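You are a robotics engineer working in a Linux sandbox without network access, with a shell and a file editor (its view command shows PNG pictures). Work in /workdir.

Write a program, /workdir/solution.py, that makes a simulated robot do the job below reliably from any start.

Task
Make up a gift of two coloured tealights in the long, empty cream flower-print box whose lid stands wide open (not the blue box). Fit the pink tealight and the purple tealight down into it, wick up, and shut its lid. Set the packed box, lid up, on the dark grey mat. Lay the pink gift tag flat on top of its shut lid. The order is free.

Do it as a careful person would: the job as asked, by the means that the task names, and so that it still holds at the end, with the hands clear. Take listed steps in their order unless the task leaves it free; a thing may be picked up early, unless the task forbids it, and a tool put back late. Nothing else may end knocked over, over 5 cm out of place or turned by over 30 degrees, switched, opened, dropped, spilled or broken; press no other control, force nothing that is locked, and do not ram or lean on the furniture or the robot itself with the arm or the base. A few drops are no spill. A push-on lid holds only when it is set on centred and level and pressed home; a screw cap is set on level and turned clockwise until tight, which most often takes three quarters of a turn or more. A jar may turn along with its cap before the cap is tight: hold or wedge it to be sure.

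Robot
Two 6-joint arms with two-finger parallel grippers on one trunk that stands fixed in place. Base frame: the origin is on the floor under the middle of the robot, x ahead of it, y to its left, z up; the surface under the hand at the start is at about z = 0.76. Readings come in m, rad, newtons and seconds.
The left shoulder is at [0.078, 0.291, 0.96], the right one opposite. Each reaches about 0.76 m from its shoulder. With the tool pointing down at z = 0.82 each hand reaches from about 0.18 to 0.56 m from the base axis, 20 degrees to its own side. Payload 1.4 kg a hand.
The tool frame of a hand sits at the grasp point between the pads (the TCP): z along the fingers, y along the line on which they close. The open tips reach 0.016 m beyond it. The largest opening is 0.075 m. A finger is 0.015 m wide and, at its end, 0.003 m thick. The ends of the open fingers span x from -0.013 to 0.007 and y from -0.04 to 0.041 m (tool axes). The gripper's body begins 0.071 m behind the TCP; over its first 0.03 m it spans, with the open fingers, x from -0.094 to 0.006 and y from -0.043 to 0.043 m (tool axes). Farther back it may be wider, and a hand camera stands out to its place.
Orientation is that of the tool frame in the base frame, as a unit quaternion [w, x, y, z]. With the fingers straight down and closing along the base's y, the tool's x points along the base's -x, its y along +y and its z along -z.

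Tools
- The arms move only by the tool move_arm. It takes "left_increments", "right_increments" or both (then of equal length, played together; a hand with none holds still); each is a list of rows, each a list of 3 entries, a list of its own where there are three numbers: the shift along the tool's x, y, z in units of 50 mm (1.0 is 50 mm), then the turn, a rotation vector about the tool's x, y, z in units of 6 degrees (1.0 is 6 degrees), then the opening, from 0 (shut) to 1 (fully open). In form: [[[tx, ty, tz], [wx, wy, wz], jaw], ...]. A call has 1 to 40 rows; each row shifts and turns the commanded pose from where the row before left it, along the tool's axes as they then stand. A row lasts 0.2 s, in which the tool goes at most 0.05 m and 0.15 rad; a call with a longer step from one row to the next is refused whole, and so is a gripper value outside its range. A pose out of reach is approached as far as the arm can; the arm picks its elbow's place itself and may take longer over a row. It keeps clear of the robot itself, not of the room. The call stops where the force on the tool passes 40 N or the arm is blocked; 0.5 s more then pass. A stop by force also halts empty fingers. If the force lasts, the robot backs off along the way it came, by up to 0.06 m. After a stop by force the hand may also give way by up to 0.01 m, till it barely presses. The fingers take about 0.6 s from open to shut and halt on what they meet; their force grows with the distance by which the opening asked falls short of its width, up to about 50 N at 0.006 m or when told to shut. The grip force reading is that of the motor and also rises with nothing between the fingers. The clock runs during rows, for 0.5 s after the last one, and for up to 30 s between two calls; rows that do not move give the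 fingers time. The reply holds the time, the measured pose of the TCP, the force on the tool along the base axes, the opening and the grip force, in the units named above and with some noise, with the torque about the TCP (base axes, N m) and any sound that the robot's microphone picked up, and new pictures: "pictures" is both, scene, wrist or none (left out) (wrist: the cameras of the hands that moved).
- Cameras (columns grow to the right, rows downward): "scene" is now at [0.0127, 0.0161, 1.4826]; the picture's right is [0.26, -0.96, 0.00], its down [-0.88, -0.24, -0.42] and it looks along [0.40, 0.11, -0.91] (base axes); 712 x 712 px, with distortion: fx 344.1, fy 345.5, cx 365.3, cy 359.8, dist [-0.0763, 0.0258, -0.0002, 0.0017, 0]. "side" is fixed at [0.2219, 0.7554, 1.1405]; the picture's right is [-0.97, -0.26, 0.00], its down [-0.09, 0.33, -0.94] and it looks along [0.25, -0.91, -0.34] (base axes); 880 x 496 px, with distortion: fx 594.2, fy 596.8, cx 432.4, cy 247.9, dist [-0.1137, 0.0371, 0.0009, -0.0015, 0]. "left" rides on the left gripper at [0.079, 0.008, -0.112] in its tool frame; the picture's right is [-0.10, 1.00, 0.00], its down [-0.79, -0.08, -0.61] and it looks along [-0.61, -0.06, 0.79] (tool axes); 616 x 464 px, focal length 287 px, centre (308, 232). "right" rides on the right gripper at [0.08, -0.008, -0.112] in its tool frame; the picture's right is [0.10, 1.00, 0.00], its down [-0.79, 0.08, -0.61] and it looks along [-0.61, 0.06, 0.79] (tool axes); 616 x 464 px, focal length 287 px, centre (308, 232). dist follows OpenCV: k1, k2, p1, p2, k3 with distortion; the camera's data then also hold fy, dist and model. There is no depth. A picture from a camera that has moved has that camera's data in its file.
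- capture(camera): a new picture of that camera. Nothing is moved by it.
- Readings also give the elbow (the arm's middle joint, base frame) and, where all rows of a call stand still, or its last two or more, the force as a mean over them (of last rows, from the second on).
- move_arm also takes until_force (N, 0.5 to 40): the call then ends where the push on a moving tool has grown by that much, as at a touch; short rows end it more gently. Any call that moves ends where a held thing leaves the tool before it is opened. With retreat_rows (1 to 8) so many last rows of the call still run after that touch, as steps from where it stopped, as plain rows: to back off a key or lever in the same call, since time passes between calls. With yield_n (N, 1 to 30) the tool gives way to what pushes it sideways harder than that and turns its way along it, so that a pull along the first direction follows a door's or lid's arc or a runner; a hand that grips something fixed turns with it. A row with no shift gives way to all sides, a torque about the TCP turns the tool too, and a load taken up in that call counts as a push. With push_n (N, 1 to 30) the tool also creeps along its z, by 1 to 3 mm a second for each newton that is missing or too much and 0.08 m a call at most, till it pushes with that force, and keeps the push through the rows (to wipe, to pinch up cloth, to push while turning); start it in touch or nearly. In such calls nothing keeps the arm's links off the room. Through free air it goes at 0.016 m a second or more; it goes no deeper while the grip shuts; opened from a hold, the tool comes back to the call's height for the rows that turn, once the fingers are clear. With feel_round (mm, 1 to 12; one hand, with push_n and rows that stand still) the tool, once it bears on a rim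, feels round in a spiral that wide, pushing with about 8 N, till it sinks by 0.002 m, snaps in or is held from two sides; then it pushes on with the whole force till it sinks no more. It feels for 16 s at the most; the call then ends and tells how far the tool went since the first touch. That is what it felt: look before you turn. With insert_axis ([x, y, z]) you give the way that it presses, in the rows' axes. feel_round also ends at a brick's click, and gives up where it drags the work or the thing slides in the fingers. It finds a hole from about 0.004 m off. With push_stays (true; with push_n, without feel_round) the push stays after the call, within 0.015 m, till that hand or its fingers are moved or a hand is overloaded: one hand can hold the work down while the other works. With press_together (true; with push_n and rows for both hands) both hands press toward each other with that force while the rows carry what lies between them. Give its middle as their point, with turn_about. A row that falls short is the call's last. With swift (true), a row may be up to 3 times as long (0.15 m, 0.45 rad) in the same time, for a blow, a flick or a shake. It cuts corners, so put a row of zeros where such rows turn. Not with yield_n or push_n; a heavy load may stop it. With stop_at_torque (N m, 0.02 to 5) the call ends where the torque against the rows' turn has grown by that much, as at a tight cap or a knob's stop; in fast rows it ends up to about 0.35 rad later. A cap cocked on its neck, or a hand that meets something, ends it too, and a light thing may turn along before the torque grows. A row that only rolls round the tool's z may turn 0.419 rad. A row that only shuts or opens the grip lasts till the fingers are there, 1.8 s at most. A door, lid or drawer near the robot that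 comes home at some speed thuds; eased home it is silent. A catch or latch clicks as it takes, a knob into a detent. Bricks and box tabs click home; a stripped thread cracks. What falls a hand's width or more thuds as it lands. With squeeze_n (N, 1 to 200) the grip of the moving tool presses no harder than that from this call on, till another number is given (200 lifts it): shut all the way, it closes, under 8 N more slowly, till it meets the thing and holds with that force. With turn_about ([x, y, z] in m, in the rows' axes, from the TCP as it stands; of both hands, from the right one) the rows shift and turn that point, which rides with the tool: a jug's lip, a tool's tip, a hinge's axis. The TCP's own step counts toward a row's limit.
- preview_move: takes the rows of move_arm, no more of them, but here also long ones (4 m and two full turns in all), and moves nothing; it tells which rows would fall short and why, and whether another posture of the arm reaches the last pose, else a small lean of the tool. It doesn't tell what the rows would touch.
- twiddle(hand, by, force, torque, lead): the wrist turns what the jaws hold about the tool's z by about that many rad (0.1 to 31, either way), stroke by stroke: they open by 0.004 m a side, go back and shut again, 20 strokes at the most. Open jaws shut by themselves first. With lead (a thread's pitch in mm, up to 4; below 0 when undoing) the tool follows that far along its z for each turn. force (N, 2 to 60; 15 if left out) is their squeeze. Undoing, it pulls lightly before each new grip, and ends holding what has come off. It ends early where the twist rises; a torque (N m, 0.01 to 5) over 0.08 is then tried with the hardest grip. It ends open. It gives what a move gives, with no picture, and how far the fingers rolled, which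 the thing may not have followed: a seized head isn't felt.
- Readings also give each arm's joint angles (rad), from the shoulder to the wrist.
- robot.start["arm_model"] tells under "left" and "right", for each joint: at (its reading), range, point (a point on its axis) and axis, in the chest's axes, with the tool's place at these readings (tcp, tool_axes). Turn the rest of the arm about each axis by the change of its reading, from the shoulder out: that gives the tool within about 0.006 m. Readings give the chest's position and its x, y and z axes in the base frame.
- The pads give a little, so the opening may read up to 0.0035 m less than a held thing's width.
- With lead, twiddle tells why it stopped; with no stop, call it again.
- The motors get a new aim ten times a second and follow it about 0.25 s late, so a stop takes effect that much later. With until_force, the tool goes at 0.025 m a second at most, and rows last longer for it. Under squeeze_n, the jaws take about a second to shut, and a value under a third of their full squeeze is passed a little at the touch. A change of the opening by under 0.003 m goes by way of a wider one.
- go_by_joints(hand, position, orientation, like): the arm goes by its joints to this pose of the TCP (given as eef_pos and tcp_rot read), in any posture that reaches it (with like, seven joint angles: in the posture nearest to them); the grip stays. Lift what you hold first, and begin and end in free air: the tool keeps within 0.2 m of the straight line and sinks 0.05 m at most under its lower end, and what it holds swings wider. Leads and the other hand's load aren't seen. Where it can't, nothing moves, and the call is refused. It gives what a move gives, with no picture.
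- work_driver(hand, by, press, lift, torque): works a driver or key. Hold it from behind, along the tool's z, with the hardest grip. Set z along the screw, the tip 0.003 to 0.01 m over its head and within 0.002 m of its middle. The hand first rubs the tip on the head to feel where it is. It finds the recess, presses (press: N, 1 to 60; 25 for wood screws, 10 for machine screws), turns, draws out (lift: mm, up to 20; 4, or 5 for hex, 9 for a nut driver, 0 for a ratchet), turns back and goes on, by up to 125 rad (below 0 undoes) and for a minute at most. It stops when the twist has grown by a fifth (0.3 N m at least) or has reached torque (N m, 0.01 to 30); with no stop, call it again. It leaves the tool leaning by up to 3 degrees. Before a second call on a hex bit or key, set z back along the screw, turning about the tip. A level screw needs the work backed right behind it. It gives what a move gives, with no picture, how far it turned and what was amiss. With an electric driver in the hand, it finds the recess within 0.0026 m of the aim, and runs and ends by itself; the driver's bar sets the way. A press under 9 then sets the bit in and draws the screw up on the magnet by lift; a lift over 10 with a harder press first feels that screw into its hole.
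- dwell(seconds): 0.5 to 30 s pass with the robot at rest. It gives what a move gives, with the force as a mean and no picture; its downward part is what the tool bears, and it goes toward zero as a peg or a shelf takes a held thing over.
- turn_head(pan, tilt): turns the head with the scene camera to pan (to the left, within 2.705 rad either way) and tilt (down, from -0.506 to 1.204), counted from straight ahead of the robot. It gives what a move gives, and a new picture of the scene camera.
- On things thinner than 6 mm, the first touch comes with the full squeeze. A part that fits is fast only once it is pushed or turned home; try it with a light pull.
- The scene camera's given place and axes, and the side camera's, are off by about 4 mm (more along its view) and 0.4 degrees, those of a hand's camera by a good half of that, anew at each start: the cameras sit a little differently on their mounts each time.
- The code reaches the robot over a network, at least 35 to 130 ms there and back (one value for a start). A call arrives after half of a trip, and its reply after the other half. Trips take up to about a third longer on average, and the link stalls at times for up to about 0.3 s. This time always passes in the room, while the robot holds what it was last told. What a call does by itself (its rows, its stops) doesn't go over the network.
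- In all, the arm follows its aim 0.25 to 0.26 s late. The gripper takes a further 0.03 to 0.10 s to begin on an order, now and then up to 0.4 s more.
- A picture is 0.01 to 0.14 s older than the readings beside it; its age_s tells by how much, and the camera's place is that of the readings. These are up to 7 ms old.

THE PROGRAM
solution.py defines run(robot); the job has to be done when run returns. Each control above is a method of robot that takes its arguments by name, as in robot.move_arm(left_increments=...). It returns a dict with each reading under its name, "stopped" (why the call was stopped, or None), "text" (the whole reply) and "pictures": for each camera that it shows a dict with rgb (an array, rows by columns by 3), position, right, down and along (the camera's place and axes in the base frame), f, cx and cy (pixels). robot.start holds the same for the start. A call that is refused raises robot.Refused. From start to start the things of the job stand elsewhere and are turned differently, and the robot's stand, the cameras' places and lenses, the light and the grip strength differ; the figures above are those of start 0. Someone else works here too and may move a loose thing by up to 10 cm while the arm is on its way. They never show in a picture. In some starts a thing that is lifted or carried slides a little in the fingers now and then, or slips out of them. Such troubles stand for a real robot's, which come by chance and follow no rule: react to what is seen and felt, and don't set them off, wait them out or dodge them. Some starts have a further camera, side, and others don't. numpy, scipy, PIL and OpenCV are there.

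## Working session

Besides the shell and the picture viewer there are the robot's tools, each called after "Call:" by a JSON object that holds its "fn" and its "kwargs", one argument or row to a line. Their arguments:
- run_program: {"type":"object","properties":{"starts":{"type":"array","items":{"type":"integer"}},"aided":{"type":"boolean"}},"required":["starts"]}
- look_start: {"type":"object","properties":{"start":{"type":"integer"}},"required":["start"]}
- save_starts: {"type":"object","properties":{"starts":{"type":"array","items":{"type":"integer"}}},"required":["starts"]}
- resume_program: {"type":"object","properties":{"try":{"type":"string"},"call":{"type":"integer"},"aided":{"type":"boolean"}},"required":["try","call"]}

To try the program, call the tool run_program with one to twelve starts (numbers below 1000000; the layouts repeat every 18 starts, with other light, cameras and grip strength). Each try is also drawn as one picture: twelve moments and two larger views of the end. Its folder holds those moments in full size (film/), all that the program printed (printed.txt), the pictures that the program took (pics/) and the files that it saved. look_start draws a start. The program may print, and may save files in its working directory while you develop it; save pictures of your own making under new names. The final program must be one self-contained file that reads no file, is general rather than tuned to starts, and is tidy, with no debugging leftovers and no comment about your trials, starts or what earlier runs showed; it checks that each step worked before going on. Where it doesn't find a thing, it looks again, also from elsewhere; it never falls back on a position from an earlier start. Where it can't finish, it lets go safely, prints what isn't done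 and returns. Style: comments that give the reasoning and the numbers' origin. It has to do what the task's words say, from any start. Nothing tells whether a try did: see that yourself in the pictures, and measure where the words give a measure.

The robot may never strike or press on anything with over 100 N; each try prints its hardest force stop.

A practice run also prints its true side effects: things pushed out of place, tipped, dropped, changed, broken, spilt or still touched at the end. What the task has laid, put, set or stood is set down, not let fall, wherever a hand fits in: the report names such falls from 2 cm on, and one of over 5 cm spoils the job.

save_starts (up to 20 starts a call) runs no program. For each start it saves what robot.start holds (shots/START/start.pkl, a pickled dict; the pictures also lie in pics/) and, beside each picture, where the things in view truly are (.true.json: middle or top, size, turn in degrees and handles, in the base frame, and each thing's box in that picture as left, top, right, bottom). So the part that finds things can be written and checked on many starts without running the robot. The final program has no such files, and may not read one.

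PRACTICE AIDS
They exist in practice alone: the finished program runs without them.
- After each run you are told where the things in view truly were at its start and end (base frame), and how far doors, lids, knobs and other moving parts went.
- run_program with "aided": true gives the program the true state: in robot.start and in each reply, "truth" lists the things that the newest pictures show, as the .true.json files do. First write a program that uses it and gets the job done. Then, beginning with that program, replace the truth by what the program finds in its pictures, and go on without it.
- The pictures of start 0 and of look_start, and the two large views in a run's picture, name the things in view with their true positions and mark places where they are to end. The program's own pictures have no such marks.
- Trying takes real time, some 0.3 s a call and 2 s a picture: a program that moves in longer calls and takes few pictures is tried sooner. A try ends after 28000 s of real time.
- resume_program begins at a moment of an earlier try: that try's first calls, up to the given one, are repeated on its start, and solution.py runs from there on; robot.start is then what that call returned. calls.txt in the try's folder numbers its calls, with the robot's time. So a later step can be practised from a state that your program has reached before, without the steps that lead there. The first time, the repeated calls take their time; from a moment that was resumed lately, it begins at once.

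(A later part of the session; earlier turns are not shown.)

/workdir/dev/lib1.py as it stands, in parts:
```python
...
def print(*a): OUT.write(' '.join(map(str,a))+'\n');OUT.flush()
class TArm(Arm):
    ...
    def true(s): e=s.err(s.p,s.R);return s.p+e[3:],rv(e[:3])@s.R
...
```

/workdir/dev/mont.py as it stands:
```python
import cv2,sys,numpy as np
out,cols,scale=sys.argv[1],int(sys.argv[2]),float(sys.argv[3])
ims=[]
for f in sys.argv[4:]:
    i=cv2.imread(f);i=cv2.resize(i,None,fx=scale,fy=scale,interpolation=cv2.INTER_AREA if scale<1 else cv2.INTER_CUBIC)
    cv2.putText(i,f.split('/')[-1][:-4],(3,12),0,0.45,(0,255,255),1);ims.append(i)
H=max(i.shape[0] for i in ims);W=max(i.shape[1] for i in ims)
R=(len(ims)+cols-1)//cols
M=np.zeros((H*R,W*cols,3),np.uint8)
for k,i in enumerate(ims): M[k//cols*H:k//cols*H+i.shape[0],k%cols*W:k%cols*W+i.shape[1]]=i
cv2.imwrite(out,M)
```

```bash
cd /workdir; d=$(ls -d runs/*|tail -1); sed 's/want=.*lead/lead/' $d/out.txt | head -14 | cut -c1-220; grep -A1 -m3 "STOP" $d/out.txt | cut -c1-50;  python3 dev/mont.py v/a.png 2 1 $(ls $d/pics/*.png | sed -n '5p;7p')
```

```text
line     t=1.8 l err=[-0.6  1.2 -1.7] dR=[ 0.4 -0.1 -0.2] lead=[-2. -9. -1.  4. -8. -0.] f=[ 2.8 -0.3  2.4] w=0.0749 
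line     t=5.0 r err=[-2.1 -3.7  2.3] dR=[ 0.1 -0.1 -0.3] lead=[  7.  29. -31.   3.   4.   4.] f=[-9.3 -5.1  0.1] w=0.049 
line     t=8.1 l err=[ 0.7 -1.6 -0.6] dR=[-0.2 -0.2  0.3] lead=[  1.   9.  -9.  12.  -6. -11.] f=[-8.4  0.9 -0.1] w=0.0749 
==== off 0 dz 0
line     t=9.1 r err=[3.  1.3 1.9] dR=[ 0.1 -0.2 -0.3] lead=[ -1.  16.   1. -13.  -5.  -7.] f=[-7.5 -4.2  1.5] w=0.0471 
line     t=11.6 r err=[4.5 2.1 2.5] dR=[ 0.4 -0.8  0.3] lead=[-1. 14. 19. -5. -3. -1.] f=[2.2 1.8 3.3] w=0.0471 
  fine   t=12.8 r err=[3.9 2.7 2.1] dR=[ 0.5 -0.8  0.3] lead=[-2. 14. 23. 17.  4.  8.] f=[-3.2 -1.9  3.7] w=0.047 
  fine   t=14.0 r err=[3.9 2.5 2.1] dR=[ 0.3 -0.8  0. ] lead=[-2. 14. 19. 28.  4. 10.] f=[-1.7 -1.8  2. ] w=0.047 
grip 0.0001 25.4 None
line     t=20.3 r err=[-3.9 -2.  -8. ] dR=[-0.9  1.4  0.3] lead=[ -2. -27.  -1. -12.  -7.  -3.] f=[-0.8  0.2 -1.7] w=0.0001 
   ## held: along -116.9 across -35.7 foot 0.765 tilt 0 | box [0.485, 0.055, 0.774] yaw 99.0 tilt 0 lid 120.3
hold [42.7385  4.2615 37.7519]
UNREACH (array([0.616 , 1.2937, 0.2402, 1.3557, 1.6506, 0.4833]), np.float64(-0.02856448573421544))
line     t=22.0 r err=[-13.5 -17.9   2.1] dR=[ 1.1 -2.  -0. ] lead=[  12.   70. -132.   91.   -9.   16.] f=[-7.4 -6.   0.8] w=0.0001 
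  fine   t=25.3 r err=[-39.8 -27.8 -45.3] dR=[-4.1
  fine   t=27.0 r err=[-46.5 -32.3 -52.8] dR=[-5.2
UNREACH (array([0.6167, 1.3375, 0.2402, 1.3116, 1.
line     t=28.7 r err=[-43.2 -31.4 -37.6] dR=[-4.7
   ## dip: along -117.4 across -25.7 foot 0.765 ti
```

View /workdir/v/a.png

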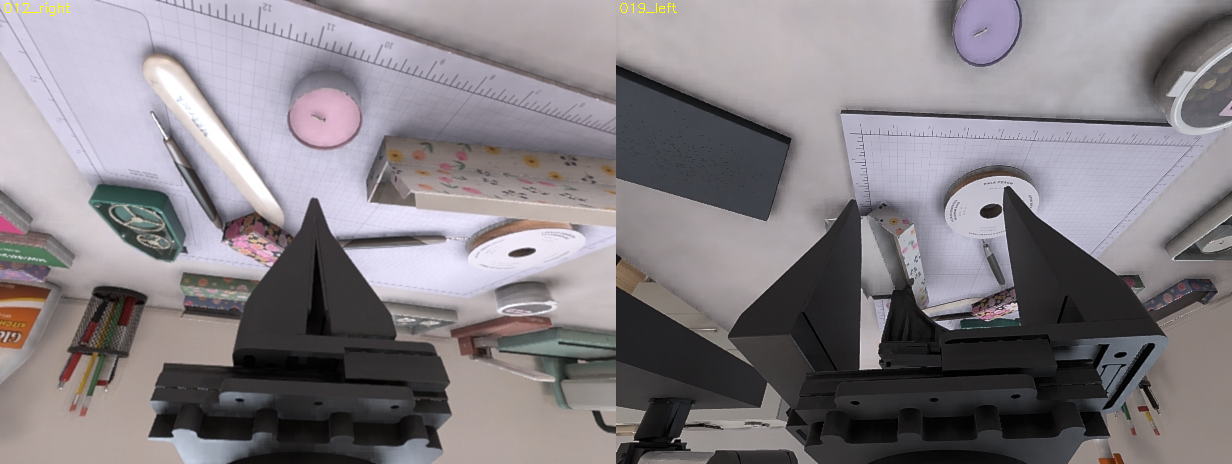

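```bash
cd /workdir; ls; ls dev runs; wc -l dev/*.py; cat dev/lib0.py
```

```text
dev
pics
runs
shots
solution.py
start0
summ.py
v
dev:
cal.py
e1.py
e2.py
e3.py
e4.py
e5.py
e6.py
e7.py
fitkin.py
kin0.py
lib0.py
lib1.py
lib2.py
mkcal.py
mont.py
t.py
truepose.py

runs:
002_start0
003_start0
003_start13
004_start0
005_start0
006_start0
007_start0
008_start0
   22 dev/cal.py
   22 dev/e1.py
   31 dev/e2.py
   16 dev/e3.py
   28 dev/e4.py
   11 dev/e5.py
   13 dev/e6.py
   30 dev/e7.py
   36 dev/fitkin.py
   17 dev/kin0.py
   50 dev/lib0.py
   34 dev/lib1.py
   40 dev/lib2.py
   13 dev/mkcal.py
   11 dev/mont.py
   20 dev/t.py
   88 dev/truepose.py
  482 total
import numpy as np, pickle, time, os
from scipy.spatial.transform import Rotation as Ro
np.set_printoptions(precision=4, suppress=True, linewidth=200)
def quat_R(q): return Ro.from_quat([q[1],q[2],q[3],q[0]]).as_matrix()
def rv(v): return Ro.from_rotvec(v).as_matrix()
def logR(R): return Ro.from_matrix(R).as_rotvec()
DOWN=np.diag([-1.,1,-1])
def tool(yaw=0,lean=0,roll=0):
    "degrees; lean>0: fingers point away from the camera side"
    return rv([0,0,np.radians(yaw)])@DOWN@rv([0,-np.radians(lean),0])@rv([np.radians(roll),0,0])
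LOG=[]
class Arm:
    def __init__(s,robot,h):
        s.r=robot;s.h=h;s.take(robot.start);s.cp=s.p.copy();s.cR=s.R.copy();s.jaw=1.0
    def take(s,o):
        h=s.h;s.o=o;s.p=np.array(o[h+'_eef_pos']);s.R=quat_R(o[h+'_tcp_rot']);s.f=np.array(o[h+'_ft_force']);s.w=o[h+'_grip_width'];s.q=np.array(o[h+'_joint angles'])
    def rows(s,p0,R0,p,R,jaw,step=0.04,ang=0.12):
        w=logR(R0.T@R);n=int(max(1,np.ceil(np.linalg.norm(p-p0)/step),np.ceil(np.linalg.norm(w)/ang)))
        out=[];Rc=R0
        for i in range(n):
            out.append([list(map(float,Rc.T@(p-p0)/n/0.05)),list(map(float,w/n/np.radians(6))),jaw]);Rc=Rc@rv(w/n)
        return out
    def call(s,rows,tag='',**k):
        o=s.r.move_arm(**{s.h+'_increments':rows},**k);s.take(o);LOG.append((tag,o))
        print(f"{tag:12s} t={o['t']:.1f} {s.h[0]} p={s.p} dp={(s.p-s.cp)*1000} dR={np.degrees(logR(s.R@s.cR.T)).round(2)} f={s.f} w={s.w} g={o[s.h+'_grasp_force']} stop={o['stopped']}")
        return o
    def go(s,p,R=None,jaw=None,still=0,step=0.04,tag='go',frm='cmd',**k):
        p=np.array(p,float);R=s.cR if R is None else R
        if jaw is not None:s.jaw=jaw
        p0,R0=(s.cp,s.cR) if frm=='cmd' else (s.p,s.R)
        rows=s.rows(p0,R0,p,R,s.jaw,step)+[[[0,0,0],[0,0,0],s.jaw]]*still
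        s.cp=p;s.cR=R
        return s.call(rows,tag,**k)
def dump():
    pickle.dump(LOG,open('log.pkl','wb'))
SIDE={'left':1,'right':-1}
LIM=np.array([[-2.583,3.019],[-1.536,2.059],[0.035,3.054],[-1.536,1.536],[0.035,3.107],[-2.059,2.059]])
UP,FORE,BEND=0.264,np.hypot(0.06,0.245),np.arctan2(0.06,0.245)
def ik(h,p,R):
    "returns q(6), spare reach"
    s=SIDE[h];W=p-R@np.array([0.044,0,0.1663])-np.array([0.06,0.3*s,0.96])
    psi=np.arctan2(W[1],W[0]);M=rv([0,0,-psi])@R
    b=np.arcsin(np.clip(-M[1,2],-1,1));a=np.arctan2(M[0,2],M[2,2])%(2*np.pi);c=np.arctan2(M[1,0],M[1,1])
    r=np.hypot(W[0],W[1])-0.02-0.074*np.sin(a);z=W[2]-0.074*np.cos(a);d=np.hypot(r,z)
    e=np.arccos(np.clip((d*d-UP**2-FORE**2)/(2*UP*FORE),-1,1))
    q2=np.arctan2(r,z)-np.arctan2(FORE*np.sin(e),UP+FORE*np.cos(e));q3=e+BEND
    return np.array([-s*psi,q2,q3,a-q2-q3,np.pi/2-s*b,-s*c]),UP+FORE-d
def ok(h,p,R,m=0.08,sp=0.012):
    q,s=ik(h,np.array(p,float),R)
    return s>sp and np.all(q>LIM[:,0]+m) and np.all(q<LIM[:,1]-m)
```

```bash
cd /workdir; cat dev/lib1.py dev/lib2.py dev/e7.py; cat dev/fitkin.py
```

```text
import sys
OUT=open('out.txt','w')
def print(*a): OUT.write(' '.join(map(str,a))+'\n');OUT.flush()
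class TArm(Arm):
    def __init__(s,robot,h,start): super().__init__(robot,h);s.cal=CAL[start,h]
    def err(s,p,R):
        B=basis(s.h,ik(s.h,p,R)[0]);return sum(B[n]*v for n,v in s.cal.items() if 'cam' not in n)
    def true(s): e=s.err(s.p,s.R);return s.p+e[3:],rv(e[:3])@s.R
    def toread(s,P,R):
        p,r=np.array(P,float),R
        for i in range(3): e=s.err(p,r);p=P-e[3:];r=rv(-e[:3])@R
        return p,r
    def to(s,P,R=None,jaw=None,fine=0,**k):
        s.P=np.array(P,float);s.RR=s.RR if R is None else R
        p,r=s.toread(s.P,s.RR)
        if not ok(s.h,p,r,0.02,0.003): print('UNREACH',ik(s.h,p,r))
        pics=k.pop('pictures',None);kk={'pictures':pics} if pics and not fine else {}
        o=s.go(p,r,jaw,**k,**kk)
        for i in range(fine):
            kk={'pictures':pics} if pics and i==fine-1 else {}
            o=s.go(s.cp+0.9*(p-s.p),rv(0.9*logR(r@s.R.T))@s.cR,tag='fine',**kk)
        P,R=s.true();print('      true err',(P-s.P)*1000,np.degrees(logR(R@s.RR.T)))
        return o
    def by(s,d,R=None,jaw=None,**k):
        o=s.go(s.cp+d,None if R is None else R@s.cR,jaw,**k);P,R=s.true();print('      true',P,np.degrees(logR(R@s.RR.T)));return o
    def sync(s): s.cp=s.p.copy();s.cR=s.R.copy()
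def thing(o,name,near=None):
    c=[t for t in o['truth'] if t['name']==name and 'centre' in t]
    if near is not None: c.sort(key=lambda t:np.linalg.norm(np.array(t['centre'][:2])-near[:2]))
    return c[0] if c else None
def tell(o,name,near=None):
    t=thing(o,name,near);print('   TRUTH',name,t and {k:v for k,v in t.items() if k in('centre','yaw','tilt','foot_top_z','now')});return t
def snap(robot,c):
    o=robot.capture(camera=c);LOG.append(('snap',o));return o
BAND=np.array([0.003,0.012,0.009,0.006,0.005,0.005])
def fk(h,q): return chain(h,q)[2:]
class JArm(TArm):
    def __init__(s,robot,h,start):
        super().__init__(robot,h,start);s.lead=np.zeros(6);s.band=BAND.copy()
    def qm(s): return s.q[[0,1,3,4,5,6]]
    def line(s,p,R,jaw=None,step=0.04,tag='line',still=0,comp=0.75,eps=0.0025,press=None,**k):
        if jaw is not None:s.jaw=jaw
        q0=s.qm();p0,R0=fk(s.h,q0);dp=s.p-p0
        w=logR(R0.T@R);n=int(max(1,np.ceil(np.linalg.norm(p-s.p)/step),np.ceil(np.linalg.norm(w)/min(0.12,step*6))))
        Q=[q0]+[ik(s.h,s.p+(p-s.p)*t-dp,R0@rv(w*t))[0] for t in np.arange(1,n+1)/n]
        lead=s.lead.copy();qc=[q0+lead];tot=Q[-1]-q0
        for i in range(n):
            v=Q[i+1]-Q[i];act=(np.abs(v)*n>eps)
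            lead=np.where(act,np.sign(v)*np.maximum(s.band*comp,lead*np.sign(v)),lead)
            qc.append(Q[i+1]+lead)
        if press is not None:
            pp,RR=fk(s.h,qc[-1]);qc.append(ik(s.h,pp+press,RR)[0])
        rows=[];a=fk(s.h,qc[0])
        for q in qc[1:]:
            b=fk(s.h,q);rows+=s.rows(*a,*b,s.jaw,0.049,0.148);a=b
        rows+=[[[0,0,0],[0,0,0],s.jaw]]*still
        o=s.r.move_arm(**{s.h+'_increments':rows},**k);s.take(o);LOG.append((tag,o))
        raw=qc[-1]-s.qm();s.lead=np.clip(raw,-2*s.band,2*s.band) if not o['stopped'] else np.zeros(6)
        if press is not None and not o['stopped']: s.lead=raw
        print(f"{tag:8s} t={o['t']:.1f} {s.h[0]} err={((s.p-p)*1000).round(1)} dR={np.degrees(logR(s.R@R.T)).round(1)} want={(tot*1000).round()} moved={((s.qm()-q0)*1000).round()} lead={(raw*1000).round()} f={s.f} w={s.w} {'STOP '+o['stopped'][:60] if o['stopped'] else ''}")
        return o
    def to(s,P,R=None,jaw=None,fine=0,tol=0.0007,**k):
        s.P=np.array(P,float);s.RR=s.RR if R is None else R
        p,r=s.toread(s.P,s.RR)
        if not ok(s.h,p,r,0.02,0.003): print('UNREACH',ik(s.h,p,r))
        pics=k.pop('pictures',None)
        o=s.line(p,r,jaw,**k,**({'pictures':pics} if pics and not fine else {}))
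        for i in range(fine):
            if np.linalg.norm(s.p-p)<tol:break
            o=s.line(p,r,step=0.002,tag='  fine')
        if pics and fine: o=snap(s.r,s.h)
        return o
    def grip(s,jaw,n=5,**k):
        s.jaw=jaw;o=s.r.move_arm(**{s.h+'_increments':[[[0,0,0],[0,0,0],jaw]]*n},**k);q=s.qm();s.take(o);s.lead+=q-s.qm();LOG.append(('grip',o));print('grip',s.w,o[s.h+'_grasp_force'],o['stopped']);return o
def boxframe(o):
    b=thing(o,'flowered gift box');a=np.radians(b['yaw']);return np.array(b['centre']),np.array([np.cos(a),np.sin(a),0]),np.array([np.sin(a),-np.cos(a),0]),b
def rel(o,near,txt):
    bc,u,v,b=boxframe(o);t=thing(o,'tealight',near);d=np.array(t['centre'])-bc
    print(f"   ## {txt}: along {d@u*1000:.1f} across {d@v*1000:.1f} foot {t['foot_top_z'][0]} tilt {t['tilt']} | box {b['centre']} yaw {b['yaw']} tilt {b['tilt']} lid {thing(o,'flowered gift box lid')['now']}");return np.array(t['centre'])
def run(robot):
    L=JArm(robot,'left',0);R=JArm(robot,'right',0);Z=np.array([0,0,1.])
    L.to([0.3,0.35,0.92],tool(0,10))
    c=np.array([0.5,-0.063,0.772]);lean=25;th=13;yaw=9
    R.to(c+[-0.02,0,0.08],tool(9,lean),jaw=0.65)
    L.to([0.485,0.22,0.86],tool(-81,15))
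    for off,dz in ((0,0),(3,0),(-3,0),(0,2),(0,-2),(-3,-2),(3,2)):
        print('==== off',off,'dz',dz)
        Rp=tool(yaw,lean);g=c+Z*0.001-Rp@[0,0,0.009]
        R.to(g+Z*0.04,Rp,jaw=0.62,step=0.02);R.to(g,step=0.005,fine=2,tol=0.0015)
        o=R.grip(0,6,squeeze_n=12)
        o=R.to(g+Z*0.05,step=0.01,pictures='wrist');t=rel(o,g,'held')
        P,RR=R.true();hold=RR.T@(t-P);print('hold',hold*1000)
        bc,u,v,b=boxframe(o);yaw=b['yaw']-90;Rt=tool(yaw,lean-th);tt=rv(u*np.radians(th))
        low=tt@(v*0.018-Z*0.0075)
        def at(a,h): 
            e=bc-u*0.035+v*(a+off)/1000;e[2]=0.784+(dz-h)/1000
            return e-low-Rt@hold
        R.to(at(14,-20),Rt,step=0.02);R.to(at(14,-6),step=0.004,fine=2,tol=0.001)
        o=R.to(at(14,4.5),step=0.003,pictures='wrist');rel(o,R.P,'dip');snap(robot,'left')
        o=R.to(at(22.5,4.5),step=0.003,pictures='wrist');rel(o,R.P,'push')
        o=R.to(at(23,14),step=0.003,pictures='wrist');rel(o,R.P,'down');snap(robot,'left')
        o=R.grip(0.6,3,pictures='wrist');rel(o,R.P,'open')
        o=R.to(R.P+Z*0.05,step=0.01,pictures='wrist');c=rel(o,R.P,'UP');snap(robot,'left')
    dump()
exec(open('/workdir/dev/lib0.py').read())
from scipy.optimize import least_squares
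import sys
def chain(h,q):
    s=SIDE[h];P=np.array([[0.06,0.3*s,0.9191],[0.08,0.3*s,0.96],[0.08,0.3*s,1.224],[0.02,0.3*s,1.469],[0.02,0.3*s,1.543],[0.02,0.3*s,1.543]])
    A=np.array([[0,0,-s],[0,1,0],[0,1,0],[0,1,0],[-s,0,0],[0,0,-s]],float);q=q-[0,0,0,0,np.pi/2,0]
    R=np.eye(3);t=np.zeros(3);pp=[];aa=[]
    for i in range(6):
        pp.append(R@P[i]+t);aa.append(R@A[i]);Ri=rv(A[i]*q[i]);t=t+R@(P[i]-Ri@P[i]);R=R@Ri
    return np.array(pp),np.array(aa),R@np.array([0.064,0.3*s,1.7093])+t,R
def basis(h,q):
    P,A,p,R=chain(h,q);B={}
    tw=lambda a,c:np.r_[a,np.cross(a,p-c)]
    for i in range(6): B[f'off{i+1}']=tw(A[i],P[i])
    for i in range(6): B[f'gain{i+1}']=tw(A[i],P[i])*(q[i]-[0.5,0.5,1.5,0.9,1.57,0][i])
    for i,n in enumerate('xy'): B['base_r'+n]=tw(np.eye(3)[i],P[0])
    for i,n in enumerate('xyz'): B['base_t'+n]=np.r_[0,0,0,np.eye(3)[i]]
    cam=p+R@[0.079,0.008*SIDE[h],-0.112]
    for i,n in enumerate('xyz'): B['cam_t'+n]=np.r_[0,0,0,R[:,i]];B['cam_r'+n]=tw(R[:,i],cam)
    ms=[(1.4,(P[1]+P[2])/2,1),(1.0,(P[2]+P[3])/2,2),(0.45,P[4],3),(0.4,P[4],4),(0.7,p-R[:,2]*0.1,5)]
    for i in (1,2,3,4):
        tau=sum(np.cross(c-P[i],[0,0,-9.81*m])@A[i] for m,c,k in ms if k>=i);B[f'sag{i+1}']=tw(A[i],P[i])*tau
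    return B
if __name__=='__main__':
  for d in sys.argv[1:]:
    D=pickle.load(open(d+'/true.pkl','rb'))
    for h in SIDE:
        S=[e for e in D if e[2]==h and e[4]/e[5]>0.72 and e[1]=='rand']
        Bs=[basis(h,e[8]) for e in S];W=np.r_[[1/np.radians(0.15)]*3,[1/0.001]*3]
        off=[f'off{i}' for i in range(1,7)];ct=['cam_tx','cam_ty','cam_tz'];cr=['cam_rx','cam_ry','cam_rz'];br=['base_rx','base_ry'];bt=['base_tx','base_ty','base_tz'];sag=['sag2','sag3','sag4','sag5'];gain=[f'gain{i}' for i in range(1,7)]
        print(d,h,len(S))
        for nm,names in (('off',off),('off+ct',off+ct),('+cr',off+ct+cr),('+br',off+ct+br),('+bt',off+ct+bt),('+br+bt',off+ct+br+bt),('+sag',off+ct+sag),('+gain',off+ct+gain),('all',off+ct+cr+br+bt+sag+gain)):
            M=np.vstack([np.array([b[n] for n in names]).T*W[:,None] for b in Bs]);y=np.concatenate([e[3]*W for e in S])
            sg=np.array([0.003 if '_t' in n else 0.005 if 'cam_r' in n or 'sag' in n else 0.05 for n in names])
            x=np.linalg.lstsq(np.vstack([M,np.diag(1/sg)]),np.r_[y,0*sg],rcond=None)[0];r=(y-M@x).reshape(-1,6)/W
            print(f'  {nm:8s} rms rot {np.degrees(r[:,:3].std()):.2f} pos {r[:,3:].std()*1000:.1f}',' '.join(f"{n}={v*1000 if '_t' in n else np.degrees(v):.1f}" for n,v in zip(names,x)) if nm in('off+ct','+br+bt','all') else '')
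```

```bash
cd /workdir; cat dev/truepose.py; cat dev/mkcal.py; cat dev/mont.py; cat summ.py; python3 -c "
import json
d=json.load(open([f for f in __import__('glob').glob('shots/0/pics/*scene.true.json')][0]))
for t in (d if isinstance(d,list) else d['things']): print(t)
" | cut -c1-420; ls shots/0 shots/0/pics
```

```text
exec(open('/workdir/dev/lib0.py').read())
import cv2,sys,json,glob
from scipy.ndimage import map_coordinates
from scipy.optimize import least_squares
def rect(c,sz,yaw,z,step=0.006):
    a,b=sz[0]/2,sz[1]/2;C=np.array([[a,b],[-a,b],[-a,-b],[a,-b]]);Rz=rv([0,0,np.radians(yaw)])
    P=[];T=[]
    for i in range(4):
        u,v=C[i],C[(i+1)%4];n=int(np.linalg.norm(v-u)/step)
        for t in (np.arange(n)+.5)/n:
            P.append(Rz@np.r_[u+(v-u)*t,0]+[c[0],c[1],z]);T.append(Rz@np.r_[(v-u)/np.linalg.norm(v-u),0])
    return np.array(P),np.array(T)
def circ(c,r,z,n=24):
    a=np.arange(n)*2*np.pi/n
    return np.c_[c[0]+r*np.cos(a),c[1]+r*np.sin(a),np.full(n,z)],np.c_[-np.sin(a),np.cos(a),0*a]
def model(truth,cam):
    P=[];T=[]
    for t in truth:
        if 'size' not in t or 'centre' not in t: continue
        n=t['name'];c=t['centre']
        if n=='grid pad': p,d=rect(c,t['size'],t['yaw'],0.765,0.01)
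        elif n=='piercing mat':
            p,d=rect(c,t['size'],t['yaw'],0.769);out=np.cross(d,[0,0,1]);front=((cam-p)*out).sum(1)>0;p[front,2]=0.76
        elif n=='peach ribbon spool':
            p,d=circ(c,0.0415,0.778,40);p2,d2=circ(c,0.0095,0.778,16);p=np.r_[p,p2];d=np.r_[d,d2]
        elif n=='tealight': p,d=circ(c,0.0175,t['foot_top_z'][1])
        elif n=='chipboard tag': p,d=rect(c,t['size'],t['yaw'],0.761)
        else: continue
        P.append(p);T.append(d)
    return np.vstack(P),np.vstack(T)
def proj(P,pos,Rc,f=287.3):
    X=(P-pos)@Rc;return X[:,:2]/np.maximum(X[:,2:],1e-3)*f+[307.5,231.5]
def gmask(w):
    m=np.zeros((464,616),np.uint8);k=w/0.075
    for s in(-1,1):
        cv2.fillPoly(m,[np.int32([[312+s*(76*k-8),178],[312+s*(76*k+14),178],[312+s*(160*k+100),300],[312+s*(160*k+100),464],[312+s*(60*k-12),464]])],1)
    m[315:,90:560]=1
    return m
def fit(pic,truth,w,R_tool,p_tool,show=None):
    im=pic['rgb'];pos=np.array(pic['position']);Rc=np.c_[pic['right'],pic['down'],pic['along']]
    P,T=model(truth,pos);m=gmask(w)
    g=cv2.GaussianBlur(np.log(im.astype(np.float32)+20),(0,0),0.8)
    gx=cv2.Sobel(g,cv2.CV_32F,1,0)/8;gy=cv2.Sobel(g,cv2.CV_32F,0,1)/8
    def pose(x): D=rv(x[:3]);return p_tool+D@(pos-p_tool)+x[3:],D@Rc
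    def pts(x):
        a,b=pose(x);u=proj(P,a,b);t=proj(P+T*1e-4,a,b)-u;t/=np.linalg.norm(t,axis=1)[:,None]+1e-12
        ok=(u[:,0]>3)&(u[:,0]<612)&(u[:,1]>3)&(u[:,1]<460);ui=np.clip(u,0,[615,463]).astype(int);ok&=m[ui[:,1],ui[:,0]]==0
        return u,np.c_[-t[:,1],t[:,0]],ok,ui
    E=[]
    for k in range(12):
        a=k*np.pi/12;e=np.minimum(np.linalg.norm(gx*np.cos(a)+gy*np.sin(a),axis=2),0.05);e=np.maximum(0,e-np.minimum(np.linalg.norm(-gx*np.sin(a)+gy*np.cos(a),axis=2),0.05))
        E.append(cv2.GaussianBlur(cv2.dilate(e,np.ones((5,5)))*(m==0),(0,0),3))
    E=np.array(E)
    def score(x):
        u,n,ok,ui=pts(x);k=np.round(np.arctan2(n[:,1],n[:,0])/np.pi*12).astype(int)%12
        return E[k[ok],ui[ok,1],ui[ok,0]].sum()
    rng=np.random.default_rng(0);best=[]
    for rep in range(3):
        mu=np.zeros(6);C=np.diag(np.r_[[0.045]*3,[0.006]*3]**2)
        for it in range(10):
            X=rng.multivariate_normal(mu,C,300 if it<2 else 120);S=np.array([score(x) for x in X]);e=X[np.argsort(-S)[:20]]
            C=0.7*(e-mu).T@(e-mu)/20+0.2*C;mu=e.mean(0)
        best.append((score(mu),mu))
    x=max(best,key=lambda b:b[0])[1]
    for rad in (8,6,4,3,2,2):
        u,n,ok,_=pts(x);s=np.arange(-rad,rad+.01,0.25);Q=u[ok,None]+s[None,:,None]*n[ok,None]
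        v=np.sqrt(sum((map_coordinates(gx[...,c],[Q[...,1],Q[...,0]],order=1)*n[ok,:1]+map_coordinates(gy[...,c],[Q[...,1],Q[...,0]],order=1)*n[ok,1:])**2 for c in range(3)))
        j=v.argmax(1);good=(v.max(1)>0.015)&(j>0)&(j<len(s)-1);q=Q[np.arange(len(j)),j][good];nn=n[ok][good];PP=P[ok][good]
        r=least_squares(lambda x:((proj(PP,*pose(x))-q)*nn).sum(1),x,loss='cauchy',f_scale=0.8,x_scale=[.01]*3+[.002]*3);x=r.x
    if show:
        o=im[:,:,::-1].copy();u,n,ok,ui=pts(x)
        for a in ui[ok]: o[a[1],a[0]]=(0,0,255);cv2.circle(o,tuple(map(int,a)),1,(0,0,255),-1)
        cv2.imwrite(show,o)
    return x,(np.abs(r.fun)<1).sum(),ok.sum()
if __name__=='__main__':
    d=sys.argv[1];L=pickle.load(open(d+'/log.pkl','rb'));T={}
    for t,o in L:
        for th in o.get('truth',[]): T[(th['name'],tuple(th.get('centre',[])))]=th
    out=[]
    for i,(t,o) in enumerate(L):
        if t=='start':continue
        for h,p in o['pictures'].items():
            if h in SIDE:
                R=quat_R(o[h+'_tcp_rot']);pt=np.array(o[h+'_eef_pos'])
                x,n,N=fit(p,list(T.values()),o[h+'_grip_width'],R,pt,f'/workdir/v/tp_{i:03d}.png' if d.endswith('0') else None)
                out.append((i,t,h,x,n,N,pt,R,np.array(o[h+'_joint angles'])[[0,1,3,4,5,6]]))
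                print(i,t,h[0],'rot',np.degrees(x[:3]).round(1),'tool',np.degrees(R.T@x[:3]).round(1),'d',(x[3:]*1000).round(1),n,N,'q',out[-1][-1].round(2))
    pickle.dump(out,open(d+'/true.pkl','wb'))
import sys;sys.argv=['x']
src=open('dev/fitkin.py').read().split("if __name__")[0];exec(src)
CAL={}
for s in (0,13):
    D=pickle.load(open(f'runs/003_start{s}/true.pkl','rb'))
    for h in SIDE:
        S=[e for e in D if e[2]==h and e[4]/e[5]>0.72 and e[1]=='rand']
        Bs=[basis(h,e[8]) for e in S];W=np.r_[[1/np.radians(0.2)]*3,[1/0.001]*3];names=list(Bs[0])
        M=np.vstack([np.array([b[n] for n in names]).T*W[:,None] for b in Bs]);y=np.concatenate([e[3]*W for e in S])
        sg=np.array([0.001 if 'cam_t' in n else 0.005 if '_t' in n else 0.003 if 'cam_r' in n or 'sag' in n else 0.01 if 'gain' in n else 0.03 for n in names])
        x=np.linalg.lstsq(np.vstack([M,np.diag(1/sg)]),np.r_[y,0*sg],rcond=None)[0]
        CAL[s,h]={n:round(float(v),5) for n,v in zip(names,x)}
open('dev/cal.py','w').write(src.split('import sys')[1]+'CAL='+repr(CAL)+'\n')
import cv2,sys,numpy as np
out,cols,scale=sys.argv[1],int(sys.argv[2]),float(sys.argv[3])
ims=[]
for f in sys.argv[4:]:
    i=cv2.imread(f);i=cv2.resize(i,None,fx=scale,fy=scale,interpolation=cv2.INTER_AREA if scale<1 else cv2.INTER_CUBIC)
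    cv2.putText(i,f.split('/')[-1][:-4],(3,12),0,0.45,(0,255,255),1);ims.append(i)
H=max(i.shape[0] for i in ims);W=max(i.shape[1] for i in ims)
R=(len(ims)+cols-1)//cols
M=np.zeros((H*R,W*cols,3),np.uint8)
for k,i in enumerate(ims): M[k//cols*H:k//cols*H+i.shape[0],k%cols*W:k%cols*W+i.shape[1]]=i
cv2.imwrite(out,M)
import json,pickle,sys,glob
for s in map(int,sys.argv[1:]):
    d=pickle.load(open(f'shots/{s}/start.pkl','rb'))
    T={}
    for f in sorted(glob.glob(f'shots/{s}/pics/*.true.json')):
        for t in json.load(open(f))['things']:
            T[(t['name'],tuple(t.get('centre',t.get('top'))))]=t
    print('== ',s,list(d['pictures']),d['left_eef_pos'],d['right_eef_pos'],d['head pan, tilt'],d['chest position'])
    for k,t in T.items():
        if 'top' in t or k[0] in('ribbon','rubber stamp','powdered tag','peach paper sheet'): continue
        print('   ',k[0],k[1],t.get('size'),t.get('yaw'),t.get('foot_top_z',''), *( [t['pivot'],t['axis'],t['now']] if 'pivot' in t else []))
{'name': 'tealight', 'centre': [0.5, -0.063, 0.772], 'size': [0.036, 0.036, 0.015], 'yaw': -110.0, 'tilt': 0, 'foot_top_z': [0.765, 0.78], 'box': [443, 305, 459, 320]}
{'name': 'flowered gift box', 'top': [0.485, 0.055, 0.766], 'size': [0.159, 0.038], 'yaw': 99.0}
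{'name': 'tealight', 'centre': [0.516, 0.274, 0.767], 'size': [0.036, 0.036, 0.015], 'yaw': -159.0, 'tilt': 0, 'foot_top_z': [0.76, 0.775]}
{'name': 'flowered gift box lid', 'centre': [0.455, 0.05, 0.805], 'handles': [[0.446, 0.049, 0.819]], 'moves': 'turns', 'axis': [0.16, -0.99, 0.0], 'pivot': [0.466, 0.052, 0.785], 'now': 120.2, 'shut_open': [0.0, 135.0], 'box': [368, 304, 438, 314]}
{'name': 'flowered gift box', 'centre': [0.485, 0.055, 0.774], 'size': [0.162, 0.04, 0.019], 'yaw': 99.0, 'tilt': 0, 'foot_top_z': [0.765, 0.784], 'box': [369, 295, 436, 318]}
{'name': 'piercing mat', 'top': [0.312, 0.18, 0.769], 'size': [0.116, 0.09], 'yaw': 148.0}
{'name': 'chipboard tag', 'centre': [0.333, -0.18, 0.761], 'size': [0.09, 0.05, 0.001], 'yaw': 6.0, 'tilt': 0, 'foot_top_z': [0.76, 0.761], 'box': [477, 370, 500, 410]}
{'name': 'piercing mat', 'centre': [0.312, 0.18, 0.764], 'size': [0.125, 0.1, 0.009], 'yaw': 152.0, 'tilt': 0, 'foot_top_z': [0.76, 0.769], 'box': [298, 328, 367, 392]}
{'name': 'peach paper sheet', 'centre': [0.495, -0.4, 0.76], 'corners': [[0.573, -0.502, 0.76], [0.565, -0.293, 0.76], [0.417, -0.298, 0.761], [0.425, -0.508, 0.76]], 'top_z': 0.761, 'own_corners': [[0.417, -0.298, 0.761], [0.425, -0.508, 0.76], [0.573, -0.502, 0.76], [0.565, -0.293, 0.76]], 'lies_open': 1.0, 'box': [543, 315, 633, 387]}
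{'name': 'powdered tag', 'centre': [0.455, -0.625, 0.761], 'size': [0.09, 0.05, 0.001], 'yaw': -85.0, 'tilt': 0, 'foot_top_z': [0.76, 0.761], 'box': [675, 376, 702, 399]}
{'name': 'ribbon', 'centre': [0.55, 0.137, 0.771], 'corners': [[0.585, 0.152, 0.776], [0.536, 0.171, 0.766], [0.518, 0.12, 0.776], [0.565, 0.103, 0.776]], 'top_z': 0.776, 'own_corners': [[0.52, 0.152, 0.776], [0.52, 0.152, 0.767], [0.531, 0.107, 0.767], [0.53, 0.107, 0.776]], 'lies_open': 0.13}
{'name': 'peach ribbon spool', 'centre': [0.552, 0.137, 0.771], 'size': [0.083, 0.083, 0.013], 'yaw': -90.0, 'tilt': 0, 'foot_top_z': [0.765, 0.778], 'box': [360, 265, 392, 294]}
{'name': 'chipboard tag', 'centre': [0.465, 0.4, 0.761], 'size': [0.09, 0.05, 0.001], 'yaw': -82.0, 'tilt': 0, 'foot_top_z': [0.76, 0.761], 'box': [251, 278, 288, 297]}
{'name': 'grid pad', 'centre': [0.57, 0.002, 0.762], 'size': [0.433, 0.279, 0.005], 'yaw': -90.0, 'tilt': 0, 'foot_top_z': [0.76, 0.765], 'box': [332, 231, 519, 355]}
{'name': 'paper piercer', 'centre': [0.582, 0.034, 0.77], 'size': [0.133, 0.01, 0.01], 'yaw': -64.0, 'tilt': 0, 'foot_top_z': [0.765, 0.775], 'box': [396, 273, 443, 283]}
{'name': 'rubber stamp', 'centre': [0.63, -0.44, 0.773], 'size': [0.05, 0.028, 0.026], 'yaw': -80.0, 'tilt': 0, 'foot_top_z': [0.76, 0.786], 'box': [592, 296, 619, 312]}
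shots/0:
pics
start.pkl

shots/0/pics:
000_left.json
000_left.png
000_left.true.json
000_right.json
000_right.png
000_right.true.json
000_scene.json
000_scene.png
000_scene.true.json
000_side.json
000_side.png
000_side.true.json
```

View /workdir/start0/pics/000_scene.png

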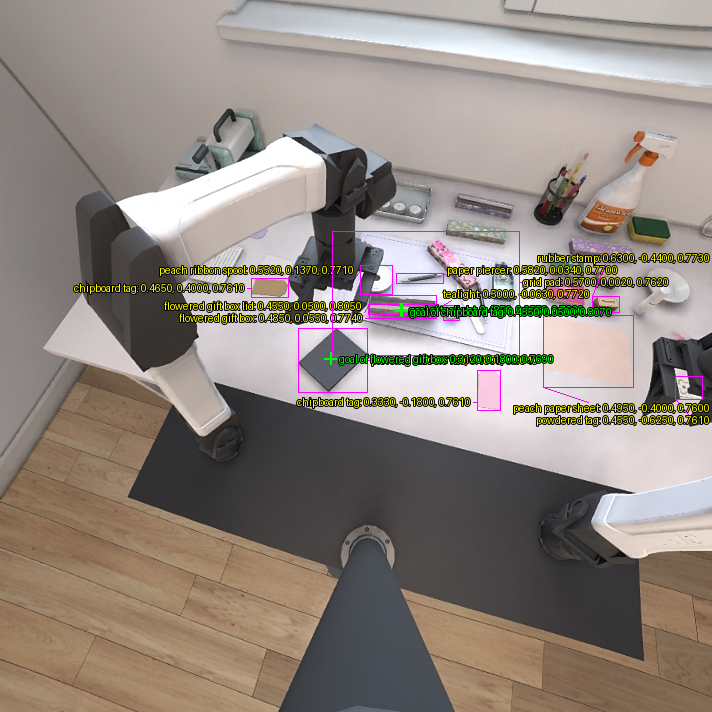

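View /workdir/start0/pics/000_left.png

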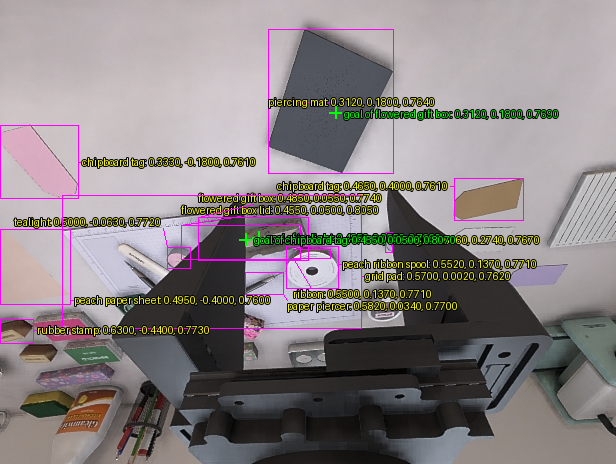

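```bash
cd /workdir; ls runs/008_start0/pics | head -30; ls v | grep -v tp_ | head -50; ls runs/007_start0/pics runs/006_start0/pics | head -40
```

```text
000_left.json
000_left.png
000_right.json
000_right.png
000_scene.json
000_scene.png
000_side.json
000_side.png
012_right.json
012_right.png
018_right.json
018_right.png
019_left.json
019_left.png
020_right.json
020_right.png
022_right.json
022_right.png
023_left.json
023_left.png
024_right.json
024_right.png
025_right.json
025_right.png
026_left.json
026_left.png
034_right.json
034_right.png
041_right.json
041_right.png
a.png
m0.png
m1.png
m2.png
tp13.txt
z.png
runs/006_start0/pics:
000_left.json
000_left.png
000_right.json
000_right.png
000_scene.json
000_scene.png
000_side.json
000_side.png

runs/007_start0/pics:
000_left.json
000_left.png
000_right.json
000_right.png
000_scene.json
000_scene.png
000_side.json
000_side.png
```

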